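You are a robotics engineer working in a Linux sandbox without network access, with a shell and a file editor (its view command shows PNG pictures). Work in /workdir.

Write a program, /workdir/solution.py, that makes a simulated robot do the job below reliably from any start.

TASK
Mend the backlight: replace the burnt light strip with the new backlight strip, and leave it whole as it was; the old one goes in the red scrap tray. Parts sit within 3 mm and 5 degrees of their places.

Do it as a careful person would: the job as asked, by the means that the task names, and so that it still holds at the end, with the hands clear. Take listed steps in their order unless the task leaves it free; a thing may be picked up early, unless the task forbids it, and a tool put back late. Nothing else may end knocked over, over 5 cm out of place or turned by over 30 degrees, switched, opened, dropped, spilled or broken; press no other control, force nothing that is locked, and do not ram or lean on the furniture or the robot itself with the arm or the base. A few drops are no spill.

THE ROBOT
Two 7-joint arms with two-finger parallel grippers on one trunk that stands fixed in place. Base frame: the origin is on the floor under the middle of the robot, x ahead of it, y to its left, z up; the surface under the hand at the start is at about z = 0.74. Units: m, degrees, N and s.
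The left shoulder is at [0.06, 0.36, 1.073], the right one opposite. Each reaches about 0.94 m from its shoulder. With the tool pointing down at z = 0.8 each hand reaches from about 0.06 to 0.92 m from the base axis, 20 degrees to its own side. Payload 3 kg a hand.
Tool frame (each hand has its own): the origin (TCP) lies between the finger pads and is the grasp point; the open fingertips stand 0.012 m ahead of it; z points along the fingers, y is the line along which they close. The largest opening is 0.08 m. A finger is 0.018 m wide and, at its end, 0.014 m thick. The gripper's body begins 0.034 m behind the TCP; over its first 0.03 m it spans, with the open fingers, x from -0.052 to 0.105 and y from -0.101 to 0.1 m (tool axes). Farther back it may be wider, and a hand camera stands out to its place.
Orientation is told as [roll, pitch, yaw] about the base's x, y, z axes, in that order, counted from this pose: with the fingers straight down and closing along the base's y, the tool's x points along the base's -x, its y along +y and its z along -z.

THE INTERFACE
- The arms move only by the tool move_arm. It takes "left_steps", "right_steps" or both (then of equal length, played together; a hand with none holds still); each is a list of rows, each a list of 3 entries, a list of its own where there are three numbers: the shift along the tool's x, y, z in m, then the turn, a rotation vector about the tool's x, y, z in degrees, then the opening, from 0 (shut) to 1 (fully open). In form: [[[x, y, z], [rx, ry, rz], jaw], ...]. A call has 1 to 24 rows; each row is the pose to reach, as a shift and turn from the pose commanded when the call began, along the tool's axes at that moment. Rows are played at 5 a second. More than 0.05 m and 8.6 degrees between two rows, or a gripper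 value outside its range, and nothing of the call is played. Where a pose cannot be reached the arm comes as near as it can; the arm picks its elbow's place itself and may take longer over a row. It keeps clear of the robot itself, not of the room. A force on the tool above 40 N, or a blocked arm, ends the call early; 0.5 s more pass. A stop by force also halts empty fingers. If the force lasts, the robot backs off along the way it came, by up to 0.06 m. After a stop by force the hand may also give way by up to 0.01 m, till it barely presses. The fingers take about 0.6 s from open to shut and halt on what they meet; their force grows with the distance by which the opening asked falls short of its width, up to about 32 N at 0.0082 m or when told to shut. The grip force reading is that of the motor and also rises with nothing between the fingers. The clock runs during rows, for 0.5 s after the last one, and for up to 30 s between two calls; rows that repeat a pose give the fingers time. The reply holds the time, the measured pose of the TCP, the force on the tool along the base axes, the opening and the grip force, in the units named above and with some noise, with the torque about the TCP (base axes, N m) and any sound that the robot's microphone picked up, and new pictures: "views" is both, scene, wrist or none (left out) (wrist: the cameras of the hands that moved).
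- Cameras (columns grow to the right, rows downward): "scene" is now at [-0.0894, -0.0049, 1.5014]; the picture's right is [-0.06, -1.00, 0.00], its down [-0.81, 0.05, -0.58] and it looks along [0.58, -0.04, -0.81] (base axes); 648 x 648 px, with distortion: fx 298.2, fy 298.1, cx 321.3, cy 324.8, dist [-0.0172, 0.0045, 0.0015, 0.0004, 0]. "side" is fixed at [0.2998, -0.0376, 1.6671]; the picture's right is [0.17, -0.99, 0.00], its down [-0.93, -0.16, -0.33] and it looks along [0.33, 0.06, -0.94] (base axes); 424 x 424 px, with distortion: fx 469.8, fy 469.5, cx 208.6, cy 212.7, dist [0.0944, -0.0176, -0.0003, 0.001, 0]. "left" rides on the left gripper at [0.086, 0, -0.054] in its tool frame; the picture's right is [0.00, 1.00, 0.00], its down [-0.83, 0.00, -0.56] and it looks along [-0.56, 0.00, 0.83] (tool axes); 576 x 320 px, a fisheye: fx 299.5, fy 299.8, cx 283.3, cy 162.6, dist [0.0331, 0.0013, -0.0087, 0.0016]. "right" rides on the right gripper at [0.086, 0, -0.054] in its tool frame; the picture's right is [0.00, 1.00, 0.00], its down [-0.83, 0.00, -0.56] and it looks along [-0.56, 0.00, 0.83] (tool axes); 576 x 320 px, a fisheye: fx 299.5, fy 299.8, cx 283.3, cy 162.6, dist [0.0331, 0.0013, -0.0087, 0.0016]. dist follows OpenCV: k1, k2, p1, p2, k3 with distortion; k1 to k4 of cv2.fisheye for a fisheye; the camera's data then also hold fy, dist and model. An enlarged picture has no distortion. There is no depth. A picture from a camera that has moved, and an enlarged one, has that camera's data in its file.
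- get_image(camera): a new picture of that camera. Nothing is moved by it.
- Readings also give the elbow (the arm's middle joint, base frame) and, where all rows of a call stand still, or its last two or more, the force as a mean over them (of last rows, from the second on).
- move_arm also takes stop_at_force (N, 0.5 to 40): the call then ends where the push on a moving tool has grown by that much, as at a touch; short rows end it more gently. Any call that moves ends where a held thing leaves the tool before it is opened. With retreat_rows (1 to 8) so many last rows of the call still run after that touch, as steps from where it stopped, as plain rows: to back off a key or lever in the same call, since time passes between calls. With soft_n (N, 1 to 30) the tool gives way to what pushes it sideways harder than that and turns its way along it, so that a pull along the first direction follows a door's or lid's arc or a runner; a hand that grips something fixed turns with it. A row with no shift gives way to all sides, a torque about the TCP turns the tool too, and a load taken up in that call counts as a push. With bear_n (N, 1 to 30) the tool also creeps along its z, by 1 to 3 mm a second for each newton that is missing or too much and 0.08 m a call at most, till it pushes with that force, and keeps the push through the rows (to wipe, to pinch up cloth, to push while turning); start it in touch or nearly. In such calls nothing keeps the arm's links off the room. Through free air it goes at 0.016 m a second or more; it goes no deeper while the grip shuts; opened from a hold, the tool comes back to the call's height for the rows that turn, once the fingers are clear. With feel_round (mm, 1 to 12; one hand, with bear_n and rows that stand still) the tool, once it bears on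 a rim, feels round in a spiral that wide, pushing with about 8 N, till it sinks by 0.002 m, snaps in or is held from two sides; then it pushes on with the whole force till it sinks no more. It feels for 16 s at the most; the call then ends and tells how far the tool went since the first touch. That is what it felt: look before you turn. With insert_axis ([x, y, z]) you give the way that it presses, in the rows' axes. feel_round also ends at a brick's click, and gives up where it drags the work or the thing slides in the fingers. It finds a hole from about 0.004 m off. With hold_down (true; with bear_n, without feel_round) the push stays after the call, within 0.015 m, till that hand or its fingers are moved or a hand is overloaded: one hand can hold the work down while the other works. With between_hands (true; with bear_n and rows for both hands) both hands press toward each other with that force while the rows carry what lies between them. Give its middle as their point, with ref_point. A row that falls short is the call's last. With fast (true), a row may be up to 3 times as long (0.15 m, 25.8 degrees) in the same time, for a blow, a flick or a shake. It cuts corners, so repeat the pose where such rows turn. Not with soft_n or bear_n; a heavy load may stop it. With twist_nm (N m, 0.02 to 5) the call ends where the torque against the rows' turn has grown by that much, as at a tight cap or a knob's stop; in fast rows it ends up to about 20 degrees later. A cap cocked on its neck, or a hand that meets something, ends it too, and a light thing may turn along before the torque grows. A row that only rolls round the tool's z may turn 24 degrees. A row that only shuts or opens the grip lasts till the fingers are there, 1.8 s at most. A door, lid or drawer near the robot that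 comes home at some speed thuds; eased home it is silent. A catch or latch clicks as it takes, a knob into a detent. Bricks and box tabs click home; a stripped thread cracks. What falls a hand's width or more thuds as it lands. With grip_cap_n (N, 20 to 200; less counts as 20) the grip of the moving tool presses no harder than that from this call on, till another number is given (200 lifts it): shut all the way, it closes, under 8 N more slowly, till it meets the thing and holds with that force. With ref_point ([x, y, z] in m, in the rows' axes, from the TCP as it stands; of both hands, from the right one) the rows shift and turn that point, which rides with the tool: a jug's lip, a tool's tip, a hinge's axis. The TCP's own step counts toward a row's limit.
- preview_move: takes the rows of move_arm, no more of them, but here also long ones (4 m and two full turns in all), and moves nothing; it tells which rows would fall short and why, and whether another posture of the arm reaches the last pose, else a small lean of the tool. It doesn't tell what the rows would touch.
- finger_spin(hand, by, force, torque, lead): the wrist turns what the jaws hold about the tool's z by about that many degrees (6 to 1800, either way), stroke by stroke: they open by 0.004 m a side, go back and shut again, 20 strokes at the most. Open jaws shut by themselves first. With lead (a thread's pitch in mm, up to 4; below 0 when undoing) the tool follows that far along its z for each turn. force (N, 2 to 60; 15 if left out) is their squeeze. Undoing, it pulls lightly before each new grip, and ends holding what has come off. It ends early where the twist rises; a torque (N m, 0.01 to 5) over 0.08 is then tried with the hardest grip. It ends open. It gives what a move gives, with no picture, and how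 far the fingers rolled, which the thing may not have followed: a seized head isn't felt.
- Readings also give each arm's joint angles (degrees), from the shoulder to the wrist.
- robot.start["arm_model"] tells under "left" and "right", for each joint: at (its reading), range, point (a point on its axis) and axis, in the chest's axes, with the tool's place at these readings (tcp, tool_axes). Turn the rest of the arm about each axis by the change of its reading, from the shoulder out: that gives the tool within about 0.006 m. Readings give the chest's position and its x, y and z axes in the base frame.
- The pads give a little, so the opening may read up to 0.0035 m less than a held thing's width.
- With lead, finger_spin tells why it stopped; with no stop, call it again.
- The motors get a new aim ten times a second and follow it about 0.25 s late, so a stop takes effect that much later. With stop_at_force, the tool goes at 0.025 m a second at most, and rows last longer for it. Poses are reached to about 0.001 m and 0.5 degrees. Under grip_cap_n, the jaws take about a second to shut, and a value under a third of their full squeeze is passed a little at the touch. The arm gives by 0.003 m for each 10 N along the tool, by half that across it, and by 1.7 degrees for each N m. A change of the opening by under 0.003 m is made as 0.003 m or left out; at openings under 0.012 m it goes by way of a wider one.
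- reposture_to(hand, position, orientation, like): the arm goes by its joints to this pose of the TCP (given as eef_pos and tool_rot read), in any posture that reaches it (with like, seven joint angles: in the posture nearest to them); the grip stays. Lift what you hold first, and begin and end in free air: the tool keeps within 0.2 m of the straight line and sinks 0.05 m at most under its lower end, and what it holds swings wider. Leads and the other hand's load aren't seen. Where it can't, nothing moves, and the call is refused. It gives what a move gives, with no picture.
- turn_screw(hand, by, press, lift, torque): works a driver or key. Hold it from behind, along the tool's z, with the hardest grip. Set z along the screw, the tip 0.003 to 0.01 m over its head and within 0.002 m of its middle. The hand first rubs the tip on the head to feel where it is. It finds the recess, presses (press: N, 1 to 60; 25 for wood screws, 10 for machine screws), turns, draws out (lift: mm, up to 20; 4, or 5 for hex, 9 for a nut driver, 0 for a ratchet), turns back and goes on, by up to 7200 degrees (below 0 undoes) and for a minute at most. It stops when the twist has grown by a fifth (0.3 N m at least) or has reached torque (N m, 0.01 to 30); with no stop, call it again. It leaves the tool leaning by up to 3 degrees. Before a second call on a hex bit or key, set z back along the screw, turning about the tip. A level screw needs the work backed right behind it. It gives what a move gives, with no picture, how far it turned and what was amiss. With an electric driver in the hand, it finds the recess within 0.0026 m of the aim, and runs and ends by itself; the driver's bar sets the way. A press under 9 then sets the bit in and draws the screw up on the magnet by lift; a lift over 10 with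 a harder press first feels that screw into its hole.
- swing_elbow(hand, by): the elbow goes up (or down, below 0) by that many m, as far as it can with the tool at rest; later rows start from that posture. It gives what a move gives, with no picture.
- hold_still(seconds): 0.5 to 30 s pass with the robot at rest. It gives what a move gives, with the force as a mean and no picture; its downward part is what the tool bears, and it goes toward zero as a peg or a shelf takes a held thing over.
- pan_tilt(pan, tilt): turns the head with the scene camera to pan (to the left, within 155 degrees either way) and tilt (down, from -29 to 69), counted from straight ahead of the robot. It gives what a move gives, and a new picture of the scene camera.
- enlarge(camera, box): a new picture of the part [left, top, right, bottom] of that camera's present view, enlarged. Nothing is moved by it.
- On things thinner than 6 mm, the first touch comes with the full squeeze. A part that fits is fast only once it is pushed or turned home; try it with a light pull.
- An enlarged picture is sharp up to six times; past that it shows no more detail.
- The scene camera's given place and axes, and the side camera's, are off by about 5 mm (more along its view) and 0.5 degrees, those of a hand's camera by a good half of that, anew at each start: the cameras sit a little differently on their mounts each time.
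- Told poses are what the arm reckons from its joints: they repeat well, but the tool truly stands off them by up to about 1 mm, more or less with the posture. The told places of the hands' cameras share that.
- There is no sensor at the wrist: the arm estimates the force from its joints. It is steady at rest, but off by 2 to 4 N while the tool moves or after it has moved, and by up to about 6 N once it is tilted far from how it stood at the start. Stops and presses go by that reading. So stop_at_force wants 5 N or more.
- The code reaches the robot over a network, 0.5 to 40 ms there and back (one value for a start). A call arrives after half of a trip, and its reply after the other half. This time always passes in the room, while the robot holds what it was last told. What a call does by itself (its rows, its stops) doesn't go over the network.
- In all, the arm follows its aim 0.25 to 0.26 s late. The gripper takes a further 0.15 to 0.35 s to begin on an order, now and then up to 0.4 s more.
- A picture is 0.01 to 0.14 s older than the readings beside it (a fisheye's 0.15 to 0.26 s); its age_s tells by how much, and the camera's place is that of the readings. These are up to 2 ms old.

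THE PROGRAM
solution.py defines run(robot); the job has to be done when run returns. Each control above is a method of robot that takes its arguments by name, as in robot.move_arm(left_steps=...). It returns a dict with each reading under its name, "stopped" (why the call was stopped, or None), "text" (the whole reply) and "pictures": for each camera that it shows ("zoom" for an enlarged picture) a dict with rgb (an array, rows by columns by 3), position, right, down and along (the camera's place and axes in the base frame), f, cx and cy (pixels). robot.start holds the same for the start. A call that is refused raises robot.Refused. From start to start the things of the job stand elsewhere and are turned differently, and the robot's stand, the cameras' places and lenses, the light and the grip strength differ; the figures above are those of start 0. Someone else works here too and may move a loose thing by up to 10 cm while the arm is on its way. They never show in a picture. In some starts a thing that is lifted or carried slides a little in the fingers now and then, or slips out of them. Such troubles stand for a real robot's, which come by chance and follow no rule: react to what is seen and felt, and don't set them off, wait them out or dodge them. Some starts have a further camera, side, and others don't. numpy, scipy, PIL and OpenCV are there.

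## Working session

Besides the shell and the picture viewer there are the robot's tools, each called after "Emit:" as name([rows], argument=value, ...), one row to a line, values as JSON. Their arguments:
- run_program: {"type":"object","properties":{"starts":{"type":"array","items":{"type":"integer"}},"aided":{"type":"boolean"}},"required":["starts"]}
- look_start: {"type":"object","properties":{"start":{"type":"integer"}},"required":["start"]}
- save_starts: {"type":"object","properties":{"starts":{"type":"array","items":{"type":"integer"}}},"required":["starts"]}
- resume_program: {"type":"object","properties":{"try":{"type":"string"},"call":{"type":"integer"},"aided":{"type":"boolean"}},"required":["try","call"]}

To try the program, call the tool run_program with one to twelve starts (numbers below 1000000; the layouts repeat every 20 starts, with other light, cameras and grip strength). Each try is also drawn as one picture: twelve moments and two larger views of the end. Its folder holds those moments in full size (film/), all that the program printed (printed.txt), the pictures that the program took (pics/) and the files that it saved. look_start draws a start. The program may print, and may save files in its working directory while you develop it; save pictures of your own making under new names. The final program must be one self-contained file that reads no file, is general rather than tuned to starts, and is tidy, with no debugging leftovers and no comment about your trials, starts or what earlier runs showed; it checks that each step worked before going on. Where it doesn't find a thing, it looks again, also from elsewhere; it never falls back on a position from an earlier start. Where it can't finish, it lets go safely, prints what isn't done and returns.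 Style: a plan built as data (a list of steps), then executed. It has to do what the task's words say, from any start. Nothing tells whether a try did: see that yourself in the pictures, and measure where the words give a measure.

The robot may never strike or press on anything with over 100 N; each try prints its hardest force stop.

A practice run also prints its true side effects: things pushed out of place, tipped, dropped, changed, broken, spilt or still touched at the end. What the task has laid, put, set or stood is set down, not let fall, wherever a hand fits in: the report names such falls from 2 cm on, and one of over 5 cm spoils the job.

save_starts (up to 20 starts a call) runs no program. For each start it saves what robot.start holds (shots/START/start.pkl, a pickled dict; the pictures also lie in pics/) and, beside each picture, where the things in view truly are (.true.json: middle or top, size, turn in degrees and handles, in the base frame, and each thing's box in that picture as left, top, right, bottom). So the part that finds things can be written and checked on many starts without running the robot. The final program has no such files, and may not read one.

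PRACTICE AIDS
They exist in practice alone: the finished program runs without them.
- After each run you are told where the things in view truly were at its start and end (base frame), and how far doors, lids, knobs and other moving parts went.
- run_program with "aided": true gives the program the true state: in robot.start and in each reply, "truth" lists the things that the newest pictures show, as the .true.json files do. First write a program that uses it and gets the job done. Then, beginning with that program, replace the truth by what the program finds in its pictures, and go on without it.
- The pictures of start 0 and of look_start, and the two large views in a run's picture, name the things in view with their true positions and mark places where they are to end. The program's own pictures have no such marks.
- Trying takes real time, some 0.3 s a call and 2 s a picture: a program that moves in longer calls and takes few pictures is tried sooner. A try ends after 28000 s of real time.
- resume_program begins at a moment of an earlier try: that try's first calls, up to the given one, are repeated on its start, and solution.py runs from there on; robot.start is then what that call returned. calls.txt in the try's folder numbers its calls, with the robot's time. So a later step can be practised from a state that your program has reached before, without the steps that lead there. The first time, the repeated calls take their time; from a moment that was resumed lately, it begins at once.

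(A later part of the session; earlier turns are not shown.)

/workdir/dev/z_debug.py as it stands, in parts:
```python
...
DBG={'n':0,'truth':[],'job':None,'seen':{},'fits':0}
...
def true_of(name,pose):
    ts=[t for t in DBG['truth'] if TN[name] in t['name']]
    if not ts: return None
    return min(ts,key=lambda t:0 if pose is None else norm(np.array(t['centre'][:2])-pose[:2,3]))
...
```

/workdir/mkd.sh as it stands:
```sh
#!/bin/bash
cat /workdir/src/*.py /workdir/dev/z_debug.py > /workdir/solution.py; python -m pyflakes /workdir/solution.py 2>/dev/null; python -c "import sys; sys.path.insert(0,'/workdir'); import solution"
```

```bash
cd /workdir && cat src/d_fit.py src/f_arm.py
```

```text
# ---------------------------------------------------------------- fitting shapes to pictures

class Edges:
    """The edges of a group of shapes that a view shows, as points in the group's own axes.

    group and blockers are lists of (shape, pose): in the group's axes, and in the base frame."""

    def __init__(self, view, group, pose, blockers):
        self.view = view
        rows = []
        for shape, place in group:
            eye = apply(inv(pose @ place), view.eye)
            for segments, signed in ((shape.outline(eye), 0), (shape.rims, 1)):
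                for start, end in (apply(place, segment) for segment in segments):
                    count = int(np.ceil(norm(end - start) / (6 * MM)))
                    step = (end - start) / count
                    rows += [[*(start + (k + 0.5) * step), *step, signed] for k in range(count)]
        rows = np.array(rows)
        points = apply(pose, rows[:, :3])
        seen = view.shows(view.project(points), 3)
        for shape, place in blockers + [(shape, pose @ place) for shape, place in group]:
            seen[seen] = ~shape.hides(apply(inv(place), view.eye), apply(inv(place), points[seen]))
        self.points, steps, self.signed = rows[seen, :3], rows[seen, 3:6], rows[seen, 6:] > 0
        spread = np.linspace(-0.45, 0.45, 9)[:, None]
        self.runs = view.project(apply(pose, self.points[:, None] + steps[:, None] * spread))
        along = self.runs[:, -1] - self.runs[:, 0]
        self.normals = along[:, ::-1] * [1, -1] / (norm(along, axis=1, keepdims=True) + 1e-9)
        self.places = np.sum(self.runs[:, 4] * self.normals, 1)
        self.weights = np.zeros(len(self.points))

    def contrast(self, reach):
        """The picture's contrast across each edge point, from -reach to reach in half pixels."""
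        offsets = np.arange(-reach - 0.5, reach + 0.6, 0.5)
        if not len(self.points):
            return np.zeros((0, len(offsets) - 2))
        pixels = self.runs[:, :, None] + offsets[:, None] * self.normals[:, None, None]
        colours = sample(self.view.rgb, pixels.reshape(-1, len(offsets), 2)).reshape(*pixels.shape[:3], 3).mean(1)
        change = colours[:, 2:] - colours[:, :-2]
        wrong_way = self.signed & (change[..., 0] < 0)
        gain = np.maximum(1, 120 / (35 + colours[:, 1:-1].mean(2)))
        return norm(change, axis=2) * gain * ~wrong_way * self.view.shows(pixels[:, 4, 1:-1], 1)

    def match(self, reach):
        """Tie each point to the clearest edge of the picture near it, and weigh it by that edge's contrast."""
        contrast = self.contrast(reach + 0.5)
        left, mid, right = contrast[:, :-2], contrast[:, 1:-1], contrast[:, 2:]
        offsets = np.arange(-reach, reach + 0.1, 0.5)
        merit = np.where((mid > left) & (mid >= right), mid, 0) * np.exp(-(offsets / reach) ** 2)
        best = np.arange(len(mid)), merit.argmax(1)
        bend = np.minimum(left[best] - 2 * mid[best] + right[best], -1e-6)
        found = merit[best] > 0
        self.places = self.places + found * (offsets[best[1]] + 0.25 * (left[best] - right[best]) / bend)
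        self.weights = found * np.clip((mid[best] - 5) / 30, 0, 1) ** 0.5
        return self

    def misses(self, pose):
        """By how many pixels the points miss their places if the group has this pose."""
        return np.sum(self.view.project(apply(pose, self.points)) * self.normals, 1) - self.places

    def rates(self, pose):
        """How the misses change as the pose shifts and turns, one row for each of the six ways."""
        return np.array([self.misses(pose @ nudge(step)) - self.misses(pose) for step in np.eye(6) * 1e-5]) / 1e-5

    def support(self, pose):
        """The share of the points that lie on a clear edge."""
        return np.sum((self.weights > 0.4) & (np.abs(self.misses(pose)) < 1)) / max(len(self.points), 6)

    def best_near(self, pose, spread):
        """The pose within twice the spread (shifts and the turn about z) that lays most points on contrast."""
        reach = 30
        contrast = self.contrast(reach)
        merit = np.pad(contrast / (contrast + 60), ((0, 0), (1, 1)))
        middle = frame(*self.points.mean(0)) if len(merit) else np.eye(4)
        moved = lambda step: pose @ middle @ nudge(step) @ inv(middle)
        rates = np.array([self.misses(moved(step)) / 1e-4 for step in np.eye(6) * 1e-4])
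        grain = np.array([0.4 * MM, 0.4 * MM, 1 * MM, 1, 1, 0.3 * DEG])
        counts = np.minimum(2 * spread / grain, 16).astype(int)
        steps = np.stack(np.meshgrid(*[np.linspace(-2 * s, 2 * s, 2 * n + 1) if n else [0] for s, n in zip(spread, counts)]),
                         -1).reshape(-1, 6)
        rows = np.arange(len(merit))
        scores = [merit[rows, np.clip(np.rint(2 * (part @ rates + reach) + 1), 0, 4 * reach + 2).astype(int)].sum(1)
                  for part in np.array_split(steps, 1 + len(steps) // 3000)]
        return moved(steps[np.argmax(np.concatenate(scores) - 0.1 * np.sum((steps / spread) ** 2, 1))])


def spread_of(x, y, z, tilt, turn, roll=None):
    """How far a pose may be off, from mm and degrees."""
    return np.array([x * MM, y * MM, z * MM, tilt * DEG, (tilt if roll is None else roll) * DEG, turn * DEG])


def fit(view, group, guess, spread, blockers):
    """The pose near the guess at which the group's edges lie on the picture's, and the share that do."""
    pose = Edges(view, group, guess, blockers).best_near(guess, spread)
    for reach in (3, 2, 1.5):
        edges = Edges(view, group, pose, blockers).match(reach)
        rates = edges.rates(pose)
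        for _ in range(6):
            misses = edges.misses(pose)
            weighted = rates * edges.weights ** 2 / (0.6 ** 2 + misses ** 2)
            pose = pose @ nudge(np.linalg.solve(weighted @ rates.T + np.diag(spread ** -2.0),
                                                gap(pose, guess) / spread ** 2 - weighted @ misses))
    fit.last = edges
    return pose, edges.support(pose)


def calibrate(views, blockers, group, guess):
    """The true pose of a hand's camera in the axes of its told one, and the group's pose, from several views.

    blockers gives for a view what may hide the group in it."""
    spread = np.r_[spread_of(3, 3, 3, 0.3, 0.3), spread_of(20, 20, 0.1, 0.05, 5)]
    poses = [fit(view, group, guess, spread_of(5, 5, 4, 0.3, 1), blockers(view))[0] for view in views]
    edges = [Edges(view, group, pose, blockers(view)).match(2) for view, pose in zip(views, poses)]

    def costs(x):
        fix, pose = nudge(x[:6] * spread[:6]), guess @ nudge(x[6:] * spread[6:])
        seen_as = [view.pose @ inv(view.told @ fix) @ pose for view in views]
        return np.concatenate([0.3 * e.weights * (e.misses(a) - e.misses(b)) for e, a, b in zip(edges, seen_as, poses)] + [x])

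    result = least_squares(costs, np.zeros(12))
    x = result.x * spread
    calibrate.last = poses, result
    return nudge(x[:6]), guess @ nudge(x[6:])


# ---------------------------------------------------------------- the arms

class Trouble(Exception):
    """A step did not go as it should."""


class Link:
    """The robot, with its latest readings."""

    def __init__(self, robot):
        self.robot, self.readings = robot, robot.start

    def call(self, control, **arguments):
        reply = getattr(self.robot, control)(**arguments)
        self.readings = {**self.readings, **reply}
        return reply


class Arm:
    """One arm. aim is the pose last commanded, round which the tool sticks and slips a little."""

    def __init__(self, link, side):
        self.link, self.side = link, side
        self.out = 1 if side == 'left' else -1
        self.model = link.robot.start['arm_model'][side]
        self.shoulder = np.add(self.model['point'][0], link.readings['chest position'])
        self.aim, self.samples = self.pose, 1
        self.opening = min(self.width, 0.08)
        self.fix = np.eye(4)
        self.part = None

    def reading(self, name):
        return self.link.readings[f'{self.side}_{name}']

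    @property
    def pose(self):
        return frame(*self.reading('eef_pos'), *self.reading('tool_rot')[::-1]) @ DOWN

    @property
    def width(self):
        return self.reading('gripper_width')

    @property
    def push(self):
        """The upward force on the tool."""
        return self.reading('wrist_force')[2]

    def move(self, goal, speed=0.2, rest=0, **options):
        """Go straight to a pose. Gives the reply; its 'stopped' is set only by a touch that was asked for."""
        while True:
            way = gap(self.aim, goal)
            count = int(np.ceil(max(norm(way[:3]) * 5 / speed, norm(way[3:]) / (8 * DEG), 0.5)))
            played = min(count, 24 - rest)
            shares = [k / count for k in range(1, played + 1)] + [1] * (rest if played == count else 0)
            rows = [[(way[:3] * share).tolist(), (way[3:] * share / DEG).tolist(), self.opening / 0.08] for share in shares]
            reply = self.link.call('move_arm', **{f'{self.side}_steps': rows}, **options)
            stopped = reply['stopped']
            if stopped and 'as much as was asked' in stopped:
                share = gap(self.aim, self.pose)[:3] @ way[:3] / (way[:3] @ way[:3])
                self.aim, self.samples = self.aim @ nudge(way * share), min(self.samples, 3)
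                return reply
            if stopped or 'out of reach' in reply['text']:
                self.aim, self.samples = self.pose, 1
                raise Trouble(stopped or f'the {self.side} arm cannot reach')
            self.aim = self.aim @ nudge(way * played / count)
            if played == count:
                return reply

    def glide(self, goal, speed=0.2, rest=0):
        """Move through free air, where the tool's reading also tells where the aim truly lies."""
        self.move(goal, speed, rest)
        self.samples = min(self.samples + 1, 10)
        self.aim = self.aim @ nudge(gap(self.aim, self.pose) / self.samples)

    def rise_to(self, height, speed=0.2):
        if self.aim[2, 3] < height:
            self.glide(raised(self.aim, height - self.aim[2, 3]), speed)

    def travel(self, goal, height):
        """Go to a pose with the empty hand, crossing at this height or over it."""
        self.rise_to(height)
        if goal[2, 3] < height:
            self.glide(raised(goal, height - goal[2, 3]))
        self.glide(goal)

    def touch(self, goal, force=5, speed=0.012):
        """Feel the way to a pose; tells whether something was met."""
        return bool(self.move(goal, speed, stop_at_force=force)['stopped'])

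    def set_jaws(self, opening):
        self.opening = opening
        self.move(self.aim, rest=1)

    def look(self):
        """A picture from the hand's camera, once the hand is at rest."""
        self.link.call('hold_still', seconds=0.6)
        return View(self.link.call('get_image', camera=self.side)['pictures'][self.side], self.fix)

    def fingers(self):
        """The fingers, as something that hides what is behind them."""
        half = self.width / MM / 2
        boxes = [box(10, *sorted((side * (half - 1), side * (half + 17))), -12, 13) for side in (-1, 1)]
        boxes += [box(12, *sorted((side * (half + 3), side * (half + 45))), -50, -8) for side in (-1, 1)]
        return Shape(boxes), self.pose

    def links(self, angles):
        """The tool's pose and the places of the joints at these joint angles."""
        pose, joints = frame(*self.link.readings['chest position']), []
        for axis, point, turn in zip(self.model['axis'], self.model['point'], np.subtract(angles, self.model['at'])):
            joints.append(apply(pose, point))
            pose = pose @ frame(*point) @ nudge(np.r_[0, 0, 0, np.multiply(axis, turn * DEG)]) @ inv(frame(*point))
        tool = frame(*self.model['tcp'])
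        tool[:3, :3] = np.transpose(self.model['tool_axes'])
        return pose @ tool, joints

    def elbow_out_angles(self, goal):
        """Joint angles that reach a pose with the elbow swung 40 degrees away from the other arm."""
        def misses(angles):
            tool, joints = self.links(angles)
            reach, elbow = joints[5] - joints[1], joints[3] - joints[1]
            left = np.cross([0, 0, 1], reach)
            swing = np.arctan2(self.out * elbow @ left, elbow @ np.cross(reach / norm(reach), left))
            return np.r_[gap(tool, goal) * [1000, 1000, 1000, 300, 300, 300], 0.2 * (swing / DEG - 40)]

        low, high = np.transpose(self.model['range'])
        low[1] = 0
        start = [-10, 35, 40, 120, -35, 45, 20 + 0.9 * self.out * yaw_of(goal @ DOWN)]
        return least_squares(misses, start, bounds=(low + 4, high - 4)).x

    def swing(self, goal):
        """Go to a pose well above the work with the elbow out, which leaves room for the other arm."""
        orientation = Rotation.from_matrix((goal @ DOWN)[:3, :3]).as_euler('xyz', degrees=True)
        for _ in range(2):
            try:
                reply = self.link.call('reposture_to', hand=self.side, position=goal[:3, 3].tolist(),
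                                       orientation=orientation.tolist(), like=self.elbow_out_angles(goal).tolist())
            except self.link.robot.Refused:
                self.glide(goal)
                continue
            if reply['stopped']:
                self.aim, self.samples = self.pose, 1
                raise Trouble(reply['stopped'])
            self.aim, self.samples = goal, 10
            return
```

```bash
cd /workdir && cat src/g_job.py dev/z_debug.py
```

```text
# ---------------------------------------------------------------- the parts

@dataclass
class Kind:
    """What parts of one kind have in common. Lengths in m."""
    shape: Shape
    width: float            # between the fingers
    opening: float          # of the fingers on their way to it
    entry: float            # how high over its seat it first meets the pan
    snaps: bool             # whether it is a push fit
    play: np.ndarray        # how far it may sit off its usual place in the fingers
    pecks: list             # shifts along its x and y, in mm, to try when it misses its seat


ACROSS = [(0, 0), (0, 0), (0.9, 0), (-0.9, 0), (1.8, 0), (-1.8, 0)]
AROUND = [(0, 0), (0, 0), (0, 1.2), (0, -1.2), (1.2, 0), (-1.2, 0), (0, 2.4), (0, -2.4)]
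LONG = Kind(LONG_BAR, 0.012, 0.028, 0.009, True, spread_of(0.5, 2, 1.5, 1.5, 0.5, roll=0.2), ACROSS)
SHORT = Kind(SHORT_BAR, 0.012, 0.028, 0.009, True, LONG.play, ACROSS)
SHEET = Kind(DIFFUSER, 0.004, 0.024, 0.014, False, spread_of(0.5, 1, 0.5, 0.3, 0.5, roll=0.5), AROUND)
PIN_CAP = Kind(CAP, 0.0125, 0.028, 0.007, True, spread_of(0.3, 1.5, 0.4, 1, 0.01, roll=0.2), AROUND)
LIGHT = Kind(STRIP, 0.0165, 0.030, 0.008, False, spread_of(0.5, 1.5, 1.5, 1.5, 0.5, roll=0.5), AROUND)


@dataclass(eq=False)
class Part:
    name: str
    kind: Kind
    arm: Arm                    # the arm that handles it
    grip: np.ndarray            # the tool's pose in the part's axes
    seat: np.ndarray            # its pose in the pan's axes
    park: np.ndarray = None     # where it waits, in the axes of the pan as first found
    hold: tuple = None          # where the other hand holds the pan down meanwhile: x, y, z and force
    pose: np.ndarray = None     # where it lies; None while it is seated
    in_hand: np.ndarray = None  # its pose in the tool's axes while it is carried


def grip_for(arm, x, y, z):
    """A grip across a part's x, with the camera on the arm's own side. y counts toward that side."""
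    return frame(x, y * arm.out, z, -90 * arm.out) @ DOWN


# ---------------------------------------------------------------- the job

CARRY = 0.049               # a carried part's foot over the board: just clear of the closed pan
CLEAR = 0.085               # an empty hand over the board


class Job:
    def __init__(self, robot):
        self.link = Link(robot)
        self.left, self.right = left, right = Arm(self.link, 'left'), Arm(self.link, 'right')
        self.pan = self.bench = None
        self.bars = [
            Part('right rim bar', SHORT, right, grip_for(right, 0, 0.015, 0.0132), frame(0, -0.15125, 0.032, -90),
                 frame(-0.125, -0.39), (-0.015, 0.02, 0.029, 25)),
            Part('left rim bar', SHORT, left, grip_for(left, 0, 0.015, 0.0132), frame(0, 0.15125, 0.032, 90),
                 frame(-0.135, 0.09), (-0.015, -0.02, 0.029, 25)),
            Part('near rim bar', LONG, right, grip_for(right, 0, 0.065, 0.0132), frame(-0.09125, 0, 0.032),
                 frame(-0.135, -0.14), (-0.04, 0.065, 0.029, 25)),
            Part('far rim bar', LONG, right, grip_for(right, 0, 0.065, 0.0132), frame(0.09125, 0, 0.032),
                 frame(-0.178, -0.03), (0.03, 0.065, 0.029, 25))]
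        self.diffuser = Part('diffuser', SHEET, right, grip_for(right, -0.0895, 0, 0.0158), frame(z=0.027), frame(0.04, -0.34))
        self.caps = [Part('left support pin', PIN_CAP, left, grip_for(left, 0, 0, 0.0135), None, frame(-0.178, 0.16)),
                     Part('right support pin', PIN_CAP, right, grip_for(right, 0, 0, 0.0135), None, frame(-0.092, -0.23))]
        self.burnt = Part('burnt strip', LIGHT, left, grip_for(left, 0, 0.026, 0.009), None)
        self.new = Part('new strip', LIGHT, left, self.burnt.grip, None)
        self.parts = self.bars + [self.diffuser] + self.caps + [self.burnt, self.new]
        self.row = None

    # ---- what stands where

    @property
    def board(self):
        return self.bench[2, 3]

    def other(self, arm):
        return self.right if arm is self.left else self.left

    def seated(self, part):
        return part.pose is None and part.in_hand is None and part.seat is not None

    def place_of(self, part):
        if part.in_hand is not None:
            return part.arm.pose @ part.in_hand
        return self.pan @ part.seat if self.seated(part) else part.pose

    def pan_group(self):
        """The pan with the seated bars and pins, whose edges tell where it is."""
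        group = [(PAN, np.eye(4))] + [(part.kind.shape, part.seat) for part in self.bars if self.seated(part)]
        if not self.seated(self.diffuser):
            group += [(CAP, frame(x * MM, y * MM, 0.011)) for x in ROWS if x != self.row for y in PINS]
        return group

    def blockers(self, arm, *but):
        placed = [(part.kind.shape, self.place_of(part)) for part in self.parts if part not in but]
        return [arm.fingers()] + [(shape, pose) for shape, pose in placed if pose is not None]

    def fit_pan(self, arm, view, spread):
        pose, support = fit(view, self.pan_group(), self.pan, spread, self.blockers(arm, *filter(self.seated, self.bars)))
        if support > 0.55:
            self.pan = level(pose)
        return support > 0.55

    def fit_part(self, part, view, spread):
        blockers = self.blockers(part.arm, part) + [(PAN, self.pan)]
        return fit(view, [(part.kind.shape, np.eye(4))], self.place_of(part), spread, blockers)

    def over_pan(self, arm, x, y, z, turn=90):
        """A tool pose in the pan's axes. y counts toward the arm's side; turn brings the camera round to that side."""
        return self.pan @ frame(x, y * arm.out, z, -turn * arm.out) @ DOWN

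    def go_home(self, arm):
        home = self.bench @ frame(-0.02, 0.32 * arm.out, 0.17, -90 * arm.out) @ DOWN
        if norm(gap(arm.aim, home)) > 0.02:
            arm.travel(home, self.board + CLEAR)
            arm.swing(home)

    def take_turn(self, arm):
        """Send the other arm away, and measure the pan with this one."""
        self.go_home(self.other(arm))
        for _ in range(3):
            arm.travel(self.over_pan(arm, 0, 0.11, 0.125), self.board + CLEAR)
            if self.fit_pan(arm, arm.look(), spread_of(3, 3, 0.7, 0.03, 1.2)):
                return
            self.pan = self.search('pan', arm, self.pan)
        raise Trouble('the pan is not to be seen')

    # ---- getting ready

    def find_pan(self, _):
        for arm in (self.left, self.right):
            arm.opening = 0
            arm.glide(frame(0.45, 0.45 * arm.out, 1.0) @ DOWN)
        self.pan = self.bench = self.search('pan', self.right, None)

    def calibrate_camera(self, arm):
        """Feel how high the closed pan is, then learn the camera's true place from three views of it."""
        self.go_home(self.other(arm))
        arm.opening = 0
        arm.travel(self.over_pan(arm, -0.02, 0.07, 0.06, 0), self.board + CLEAR)
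        if not arm.touch(raised(arm.aim, -0.04), 6):
            raise Trouble('the diffuser is not to be felt')
        self.pan = raised(self.pan, arm.pose[2, 3] - 0.0415 - self.pan[2, 3])
        arm.fix, views, fingers = np.eye(4), [], {}
        for x, y, turn in ((-0.04, 0.05, 0), (0, 0.11, 90), (0.03, 0.07, 175)):
            arm.travel(self.over_pan(arm, x, y, 0.15, turn), self.board + CLEAR)
            views.append(arm.look())
            fingers[views[-1]] = [arm.fingers()]
        group = [(bar.kind.shape, bar.seat) for bar in self.bars]
        self.pan = level(fit(views[1], group, self.pan, spread_of(8, 8, 3, 0.1, 2), fingers[views[1]])[0], self.pan[2, 3])
        arm.fix, self.pan = calibrate(views, fingers.get, group, self.pan)
        self.pan = self.bench = level(self.pan)
        self.take_turn(arm)

    def find_burnt_strip(self, _):
        self.take_turn(self.left)
        self.row = x = self.burnt_row()
        self.burnt.seat = frame(x * MM, 0, 0.009)
        for cap, y, lens in zip(self.caps, PINS, (-52, 104)):
            cap.seat, cap.hold = frame(x * MM, y * MM, 0.011), (x * MM, lens * MM, 0.016, 12)

    # ---- handling one part

    def close_on(self, part):
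        """Come down on a part that is under the open hand, and grip it."""
        arm, grip = part.arm, self.place_of(part) @ part.grip
        arm.glide(raised(grip, 0.022))
        if arm.touch(grip, 10, 0.025) and arm.pose[2, 3] > grip[2, 3] + 0.003:
            raise Trouble(f'something is in the way of gripping the {part.name}')
        arm.set_jaws(0)
        if abs(arm.width - part.kind.width) > 0.002:
            raise Trouble(f'the {part.name} is not between the fingers')

    def take_along(self, part):
        """From now on the gripped part rides with the hand."""
        part.in_hand, part.pose, part.arm.part = inv(part.grip), None, part

    def hold_down(self, arm, x, y, z, force):
        """Press on the pan with shut fingers, leaning toward the shoulder for reach."""
        spot = self.pan @ frame(x, y, z + 0.0128)
        away = (spot[:3, 3] - arm.shoulder) * [1, 1, 0]
        lean = np.cross(away / norm(away), [0, 0, 1]) * np.interp(norm(away), [0.6, 0.8], [4, 12]) * DEG
        goal = frame(*spot[:3, 3]) @ nudge(np.r_[0, 0, 0, lean]) @ frame(yaw=yaw_of(spot) - 90 * arm.out) @ DOWN
        arm.opening = 0
        arm.swing(frame(0, 0.06 * arm.out, 0.08) @ goal)
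        arm.glide(raised(goal, 0.03))
        arm.glide(raised(goal, 0.01), rest=2)
        free = arm.push
        if not arm.touch(raised(goal, -0.006), 6):
            raise Trouble('there is nothing to hold down')
        for _ in range(6):
            missing = force - (arm.push - free)
            if missing < 2:
                break
            arm.move(raised(arm.aim, -missing / 3300), 0.015, rest=2)

    def pull_off(self, part):
        """Pull a gripped push fit off the pan, which the other hand holds down."""
        arm, helper = part.arm, self.other(part.arm)
        self.hold_down(helper, *part.hold)
        start = arm.pose[2, 3]
        while arm.pose[2, 3] < start + 0.008 and arm.aim[2, 3] < start + 0.025:
            if 'pop' in arm.move(raised(arm.aim, 0.0015), 0.005, rest=1)['text']:
                self.take_along(part)
                helper.move(raised(helper.pose, 0.02), 0.05)
                return self.go_home(helper)
        arm.move(raised(arm.aim, start - arm.aim[2, 3]), 0.015)
        raise Trouble(f'the {part.name} does not come off')

    def check_hold(self, part, view):
        """Measure how a carried part sits in the fingers."""
        if part.arm.width < part.kind.width - 0.002:
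            raise Trouble(f'the {part.name} has left the fingers')
        pose, support = self.fit_part(part, view, part.kind.play)
        if support > 0.4:
            part.in_hand = inv(part.arm.pose) @ pose

    def bring(self, part, pose, speed=0.1):
        part.arm.glide(pose @ inv(part.in_hand), speed)

    def carry(self, part, goal):
        """Lift a part just clear of the pan and bring it over its goal."""
        height = self.board + CARRY
        here = part.arm.aim @ part.in_hand
        if here[2, 3] < height - 0.002:
            part.arm.glide(raised(part.arm.aim, height - here[2, 3]), 0.05)
            self.check_hold(part, part.arm.look())
        self.bring(part, raised(goal, height - goal[2, 3]))

    def let_go(self, part):
        arm = part.arm
        part.pose, part.in_hand, arm.part = self.place_of(part), None, None
        arm.set_jaws(part.kind.opening)
        arm.glide(raised(arm.aim, 0.03), 0.08)

    def lay(self, part, goal):
        """Set a carried part down at a pose."""
        arm = part.arm
        self.carry(part, goal)
        self.check_hold(part, arm.look())
        self.bring(part, raised(goal, 0.012), 0.06)
        arm.touch(raised(goal, -0.005) @ inv(part.in_hand))
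        self.let_go(part)
        part.pose = level(part.pose, goal[2, 3])

    def pick_up(self, part):
        """Find a loose part, and grip it."""
        arm = part.arm
        arm.opening = part.kind.opening
        for _ in range(4):
            part.pose = self.search(part.name, arm, part.pose) if part.pose is None else part.pose
            back = frame(-0.04, 0, -0.06) if part.kind is SHEET else frame(0.02, 0, -0.05)
            arm.travel(part.pose @ part.grip @ back, self.board + CLEAR)
            pose, support = self.fit_part(part, arm.look(), spread_of(3, 3, 0.5, 0.1, 1.5 if part.kind is not PIN_CAP else 0.01))
            if support > 0.5:
                part.pose = level(pose)
                self.close_on(part)
                return self.take_along(part)
            part.pose = self.search(part.name, arm, part.pose)
        raise Trouble(f'the {part.name} is not to be seen')

    def push_home(self, part):
        """Press a push fit on till it snaps; tells whether it did."""
        arm = part.arm
        free = arm.push
        for _ in range(12):
            if 'snap' in arm.move(raised(arm.aim, -0.0015), 0.008, rest=1)['text']:
                return True
            if arm.push - free > (14 if part.kind is PIN_CAP else 28):
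                break
        return False

    def seat_part(self, part):
        """Bring a carried part into its seat."""
        arm, kind = part.arm, part.kind
        aside = frame(0.014 * np.sign((inv(part.seat) @ [0, 0, 0, 1])[0])) if part in self.bars else np.eye(4)
        for x, y in kind.pecks:
            self.carry(part, self.pan @ part.seat @ aside)
            view = arm.look()
            self.check_hold(part, view)
            if not self.fit_pan(arm, view, spread_of(1, 1, 0.5, 0.03, 0.3)):
                raise Trouble('the pan is not where it was')
            goal = self.pan @ part.seat @ frame(x * MM, y * MM)
            self.bring(part, raised(goal, max(kind.entry + 0.007, self.place_of(part)[2, 3] - goal[2, 3] - 0.02)), 0.05)
            self.bring(part, raised(goal, kind.entry + 0.003), 0.015)
            self.mark('above', part, goal)
            reply = arm.move(raised(goal, -0.003) @ inv(part.in_hand), 0.012, stop_at_force=6)
            self.mark('touch', part, goal)
            height = (self.place_of(part) @ part.grip)[2, 3] - (goal @ part.grip)[2, 3]
            if 'snap' in reply['text'] or height < kind.entry - 0.0025 and (not kind.snaps or self.push_home(part)):
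                self.mark('home', part, goal)
                arm.move(raised(arm.aim, arm.pose[2, 3] - arm.aim[2, 3]), 0.02)
                self.let_go(part)
                part.pose = None
                return
        raise Trouble(f'the {part.name} does not go into its seat')

    # ---- the steps

    def take_out(self, part):
        arm = part.arm
        if self.seated(part):
            self.take_turn(arm)
            arm.opening = part.kind.opening
            above = raised(self.place_of(part) @ part.grip, 0.08)
            arm.swing(above) if part.kind.snaps else arm.travel(above, self.board + CLEAR)
            self.close_on(part)
            self.pull_off(part) if part.kind.snaps else self.take_along(part)
        else:
            self.pick_up(part)

    def set_aside(self, part):
        self.take_out(part)
        self.lay(part, self.bench @ part.park)

    def scrap(self, part):
        tray = self.search('tray', part.arm, None)
        self.take_out(part)
        self.lay(part, raised(tray, 0.004))
        self.new.seat, self.new.pose = part.seat, self.search('new strip', part.arm, None)

    def put_in(self, part):
        self.take_turn(part.arm)
        self.pick_up(part)
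        self.seat_part(part)

    def recover(self):
        for arm in (self.left, self.right):
            part = arm.part
            if part and arm.width > part.kind.width - 0.002:
                self.lay(part, self.bench @ (part.park if part.park is not None else frame(-0.03, 0.225, 0.01, 90)))
            elif part:
                part.pose, part.in_hand, arm.part = level(self.place_of(part), self.board), None, None
            elif arm.width > 0.002:
                arm.set_jaws(0.028)
            arm.rise_to(self.board + CLEAR, 0.1)

    def plan(self):
        return ([(self.find_pan, None), (self.calibrate_camera, self.left), (self.calibrate_camera, self.right)]
                + [(self.set_aside, part) for part in self.bars + [self.diffuser]]
                + [(self.find_burnt_strip, None)]
                + [(self.set_aside, cap) for cap in self.caps]
                + [(self.scrap, self.burnt)]
                + [(self.put_in, part) for part in [self.new] + self.caps[::-1] + [self.diffuser] + self.bars[::-1]])

    def carry_out(self, action, subject):
        for attempt in range(3):
            try:
                return action(subject)
            except Trouble as trouble:
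                self.mark(f'TROUBLE {trouble}')
                self.recover()
        raise Trouble('gave up')


def run(robot):
    job = Job(robot)
    try:
        for action, subject in job.plan():
            job.carry_out(action, subject)
        job.take_turn(job.right)
        job.go_home(job.right)
    except Trouble as trouble:
        print('Not finished:', trouble)


# ======================= practice instrumentation (not part of the final program) =======================
import pickle, re, traceback
def log(*a):
    with open('log.txt','a') as f: print(*a,file=f)
def sh(g): return '['+' '.join(f'{v:.1f}' for v in g[:3]*1e3)+' | '+' '.join(f'{v:.2f}' for v in g[3:]/DEG)+']'
DBG={'n':0,'truth':[],'job':None,'seen':{},'fits':0}
TN={'right rim bar':'short','left rim bar':'short','near rim bar':'long','far rim bar':'long','diffuser':'diffuser','left support pin':'pin','right support pin':'pin','burnt strip':'burnt','new strip':'new back','pan':'backlight pan','tray':'red scrap'}
def true_of(name,pose):
    ts=[t for t in DBG['truth'] if TN[name] in t['name']]
    if not ts: return None
    return min(ts,key=lambda t:0 if pose is None else norm(np.array(t['centre'][:2])-pose[:2,3]))
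def tr(name,pose):
    t=true_of(name,pose)
    if not t: return ''
    return f"T({(t['centre'][0]-pose[0,3])*1e3:.0f},{(t['centre'][1]-pose[1,3])*1e3:.0f},{(t['foot_top_z'][0]-pose[2,3])*1e3:.0f} yaw {(t['yaw']-yaw_of(pose))%180-90:.0f} tilt {t['tilt']})"
_call=Link.call
def call(self,control,**a):
    DBG['n']+=1
    try: r=_call(self,control,**a)
    except self.robot.Refused as e: log('  REFUSED',control,a.get('hand'),a.get('position'),e); raise
    if r.get('truth'):
        DBG['truth']=r['truth']
        for t in r['truth']:
            if any(k in t['name'] for k in ('pan','red scrap','leaflet','cloth')):
                v=np.array(t['centre']); o=DBG['seen'].get(t['name'])
                if o is not None and norm(v-o)>0.0045: log('  ## MOVED',t['name'],np.round((v-o)*1e3),t.get('yaw'))
                DBG['seen'][t['name']]=v
    ex=[l for l in r['text'].split('\n') if not l.startswith(('left_','right_','clock','chest','head ')) and 'joints allow' not in l and 'stops so far' not in l and 'picture' not in l]
    ex=' | '.join(ex)
    if ex and control in('move_arm','reposture_to') and ('heard' in ex or 'as much as was asked' not in ex): log(f"  #{DBG['n']} t={r['clock']}",ex[:260])
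    with open('trace.txt','a') as f:
        g=self.readings; print(DBG['n'],g['clock'],control,*[(s[0],g[s+'_eef_pos'],g[s+'_tool_rot'],g[s+'_wrist_force'],g[s+'_gripper_width']) for s in ('left','right')],ex[:400],file=f)
    return r
Link.call=call
_fit=fit
def fit(view,group,guess,spread,blockers):
    pose,s=_fit(view,group,guess,spread,blockers); fit.last=getattr(fit,'last',None); DBG['last']=(gap(guess,pose),s,len(fit.last.points),pose); DBG['fits']+=1
    if not hasattr(view,'png'): view.png=cv2.imencode('.png',view.rgb.astype(np.uint8))[1]
    with open('fits.pkl','ab') as f: pickle.dump(dict(n=DBG['n'],png=view.png,told=view.told,pose=view.pose,focal=view.focal,centre=view.centre,model=view.model,dist=view.dist,group=[(dict(s.__dict__),p) for s,p in group],guess=guess,spread=spread,blockers=[(dict(boxes=s.boxes),p) for s,p in blockers],result=pose,support=s,truth=DBG['truth']),f)
    return pose,s
def wrap(name,after=None,before=None):
    f=getattr(Job,name)
    def g(self,*a,**k):
        if before: before(self,*a)
        r=f(self,*a,**k)
        if after: after(self,r,*a)
        return r
    setattr(Job,name,g)
def lastfit(n): g,s,c,p=DBG['last']; return f"#{DBG['n']} f{DBG['fits']-1} {sh(g)} s={s:.2f}/{c} {tr(n,p)}"
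wrap('fit_pan',lambda j,r,arm,*a:log('  pan',arm.side[0],lastfit('pan')))
wrap('fit_part',lambda j,r,p,*a:log('  held' if p.in_hand is not None else '  part',lastfit(p.name),f'w={p.arm.width*1e3:.1f}'))
wrap('calibrate_camera',lambda j,r,arm:log('  fix',sh(gap(np.eye(4),arm.fix)),'pan',np.round(j.pan[:3,3],4)))
wrap('carry_out',before=lambda j,a,s:log(f"== {a.__name__} {getattr(s,'name',getattr(s,'side',''))} #{DBG['n']} t={j.link.readings['clock']}"))
wrap('let_go',before=lambda j,p:log(f"  let go z={(j.place_of(p)[2,3]-j.board)*1e3:.1f}"))
_pull=Job.pull_off
def pull(self,part):
    arm=part.arm; h=self.other(arm); f0=arm.push; z0=arm.pose[2,3]; rec=[]; mv=arm.move
    def move(*a,**k):
        rec.append((round(f0-arm.push),round(h.push),round((arm.pose[2,3]-z0)*1e3,1))); return mv(*a,**k)
    arm.move=move
    try: _pull(self,part)
    finally: del arm.move; log('  PULL',part.name,'max',max([r[0] for r in rec]+[0]),'last',rec[-2:],'n',len(rec))
Job.pull_off=pull
def mark(self,tag,part=None,goal=None):
    log(' ',tag,*([sh(gap(goal,self.place_of(part))),f'F={part.arm.push:.0f}'] if part else [f"#{DBG['n']}"]))
Job.mark=mark
if not hasattr(Job,'search'):
    def search(self,name,arm,near):
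        self.link.call('get_image',camera='scene'); t=true_of(name,near)
        if t is None or near is not None and norm(np.array(t['centre'][:2])-near[:2,3])>.15:
            arm.travel(frame(*(near if near is not None else self.pan@frame(0,.25))[:2,3],.95)@DOWN,.85); arm.look(); t=true_of(name,near)
        if t is None: raise Trouble('not found '+name)
        log('  SEARCH',name,t['centre'],t['yaw'],t['tilt'],t['foot_top_z'],None if near is None else np.round(near[:3,3],3))
        yaw=t['yaw']+90+(90 if name=='tray' else 0)
        if name!='new strip':
            ref=yaw_of(near) if near is not None else 90 if name=='tray' else 0
            yaw=ref if 'pin' in name else (yaw-ref+90)%180-90+ref
        return frame(*t['centre'][:2],t['foot_top_z'][0],yaw)
    Job.search=search
if not hasattr(Job,'burnt_row'):
    def burnt_row(self):
        r=int(round((true_of('burnt strip',None)['centre'][0]-self.pan[0,3])/.055)*55); log('  ROW',r); return r
    Job.burnt_row=burnt_row
_run=run
def run(robot):
    try: _run(robot); log('END')
    except Exception: log('CRASH',traceback.format_exc()[-900:])
```

```bash
cd /workdir && ./mkd.sh && cat lg.sh
```

```text
for D in $(ls -d runs/* | tail -$1); do echo "=== $D"; grep -v 'touch$' $D/log.txt | grep -E "^##|PULL|ROW|seat|parked|FAIL|stopped|reach|heard: [^ps]|^    [a-z]" | sed 's/  */ /g' | cut -c1-190; done
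```

Emit:
run_program(starts=[6], aided=true)

```text
start 6: the program ran to its end; ended at 4 s after 3 calls; force stops 0; side effects: none; picture: runs/019_start6/film.png
truly, at the start (base frame, m): new backlight strip middle [0.467, 0.185, 0.763], turned 0.0 degrees; framed diffuser middle [0.497, -0.04, 0.782], turned -90.0 degrees; long rim bar middle [0.406, -0.04, 0.786], turned -90.0 degrees; long rim bar middle [0.588, -0.04, 0.786], turned -90.0 degrees; short rim bar middle [0.497, 0.111, 0.786], turned -90.0 degrees; short rim bar middle [0.497, -0.191, 0.786], turned -90.0 degrees; backlight scrap top [0.467, 0.295, 0.752], turned -90.0 degrees; red scrap tray middle [0.467, 0.295, 0.759], turned -90.0 degrees; leaflet middle [0.791, -0.083, 0.873], turned -86.0 degrees; backlight pan middle [0.497, -0.04, 0.768], turned -90.0 degrees; repair board middle [0.467, -0.07, 0.749], turned -90.0 degrees; yellow cloth middle [0.67, 0.534, 0.76], its own corners [[0.577, 0.604, 0.741], [0.612, 0.502, 0.741], [0.732, 0.439, 0.741], [0.663, 0.62, 0.758]], 22% lying open
truly, at the end (base frame, m): new backlight strip middle [0.467, 0.185, 0.763], turned 0.0 degrees; framed diffuser middle [0.497, -0.04, 0.782], turned -90.0 degrees; long rim bar middle [0.406, -0.04, 0.786], turned -90.0 degrees; long rim bar middle [0.588, -0.04, 0.786], turned -90.0 degrees; short rim bar middle [0.497, 0.111, 0.786], turned -90.0 degrees; short rim bar middle [0.497, -0.191, 0.786], turned -90.0 degrees; backlight scrap top [0.467, 0.295, 0.752], turned -90.0 degrees; red scrap tray middle [0.467, 0.295, 0.759], turned -90.0 degrees; white lead plug middle [0.596, -0.593, 0.752], turned 0.0 degrees; yellow cloth middle [0.67, 0.534, 0.76], its own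 corners [[0.577, 0.604, 0.741], [0.612, 0.502, 0.741], [0.732, 0.439, 0.741], [0.663, 0.62, 0.758]], 22% lying open; grey lead plug middle [0.584, -0.653, 0.752], turned -2.0 degrees; blue lead plug middle [0.554, -0.708, 0.752], turned -4.0 degrees; white lead middle [0.69, -0.593, 0.751]; grey lead middle [0.69, -0.653, 0.751]; lead board middle [0.69, -0.648, 0.744], turned -90.0 degrees; blue lead middle [0.69, -0.708, 0.75]
```

```bash
cd /workdir && cat runs/019_start6/log.txt runs/019_start6/printed.txt; cat runs/019_start6/calls.txt | cut -c1-300
```

```text
== find_pan  #0 t=0.0
CRASH  last):
  File "solution.py", line 905, in run
    try: _run(robot); log('END')
         ~~~~^^^^^^^
  File "solution.py", line 813, in run
    job.carry_out(action, subject)
    ~~~~~~~~~~~~~^^^^^^^^^^^^^^^^^
  File "solution.py", line 864, in g
    r=f(self,*a,**k)
  File "solution.py", line 802, in carry_out
    return action(subject)
  File "solution.py", line 587, in find_pan
    self.pan = self.bench = self.search('pan', self.right, None)
                            ~~~~~~~~~~~^^^^^^^^^^^^^^^^^^^^^^^^^
  File "solution.py", line 890, in search
    arm.travel(frame(*(near if near is not None else self.pan@frame(0,.25))[:2,3],.95)@DOWN,.85); arm.look(); t=true_of(name,near)
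                                                     ~~~~~~~~^~~~~~~~~~~~~
ValueError: matmul: Input operand 0 does not have enough dimensions (has 0, gufunc core with signature (n?,k),(k,m?)->(n?,m?) requires 1)

1 1.6 s move_arm
2 3.7 s move_arm
3 3.7 s get_image
```

```bash
cd /workdir && ls runs/019_start6/pics/ && python - <<'E'
import pickle
for s in (6,0,14):
    d=pickle.load(open(f'shots/{s}/start.pkl','rb'))
    print(s,[ (k,d[k]) for k in d if 'eef' in k or 'head' in k], list(d['pictures']))
E
```

```text
000_left.json
000_left.png
000_right.json
000_right.png
000_scene.json
000_scene.png
000_side.json
000_side.png
003_scene.json
003_scene.png
6 [('left_eef_pos', [0.4911, 0.294, 1.0433]), ('right_eef_pos', [0.6417, -0.228, 1.0667]), ('head pan, tilt', [3.4, 48.2])] ['scene', 'right', 'left', 'side']
0 [('left_eef_pos', [0.5753, 0.2311, 1.0265]), ('right_eef_pos', [0.4732, -0.272, 1.0035]), ('head pan, tilt', [-3.7, 54.4])] ['scene', 'right', 'left', 'side']
14 [('left_eef_pos', [0.6326, 0.199, 1.071]), ('right_eef_pos', [0.4683, -0.2676, 1.0282]), ('head pan, tilt', [-4.3, 46.5])] ['scene', 'right', 'left', 'side']
```

View /workdir/runs/019_start6/film.png

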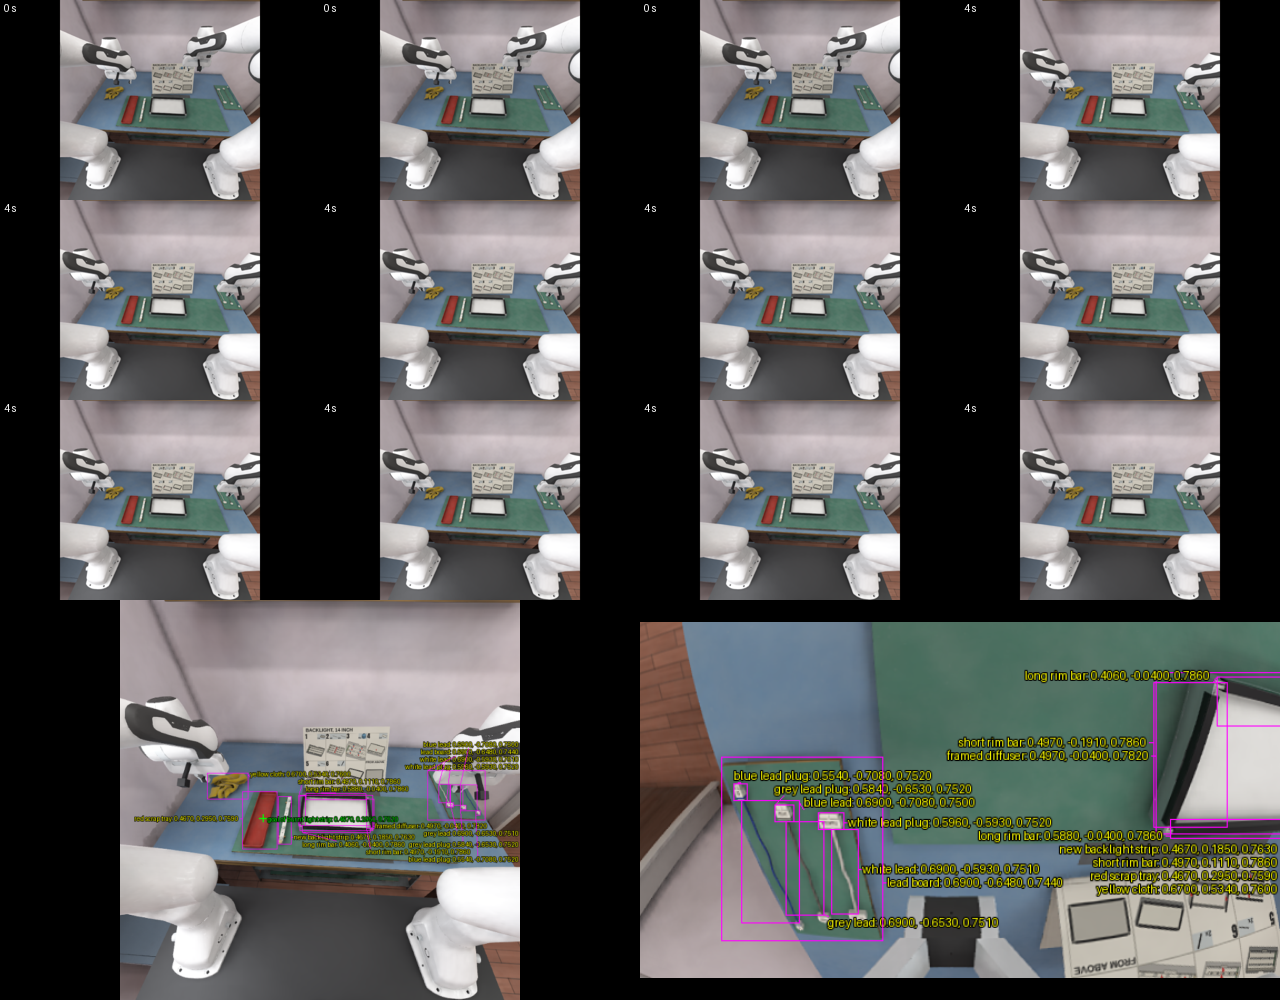

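```bash
cd /workdir && python - <<'E'
s=open('dev/z_debug.py').read()
s=s.replace("""    if r.get('truth'):
        DBG['truth']=r['truth']
""","""    if r.get('truth'):
        names={t['name'] for t in r['truth']}
        DBG['truth']=r['truth']+[dict(t,old=True) for t in (DBG['truth'] or self.robot.start.get('truth') or []) if t['name'] not in names]
""")
s=s.replace("""    if not t: return ''
""","""    if not t or t.get('old'): return ''
""")
s=s.replace("""        if t is None or near is not None""","""        if t is None and name=='pan': t=dict(true_of('diffuser',None),foot_top_z=[.748,.789])
        if t is None or near is not None""")
open('dev/z_debug.py','w').write(s)
E
./mkd.sh
```

```text
(no output)
```

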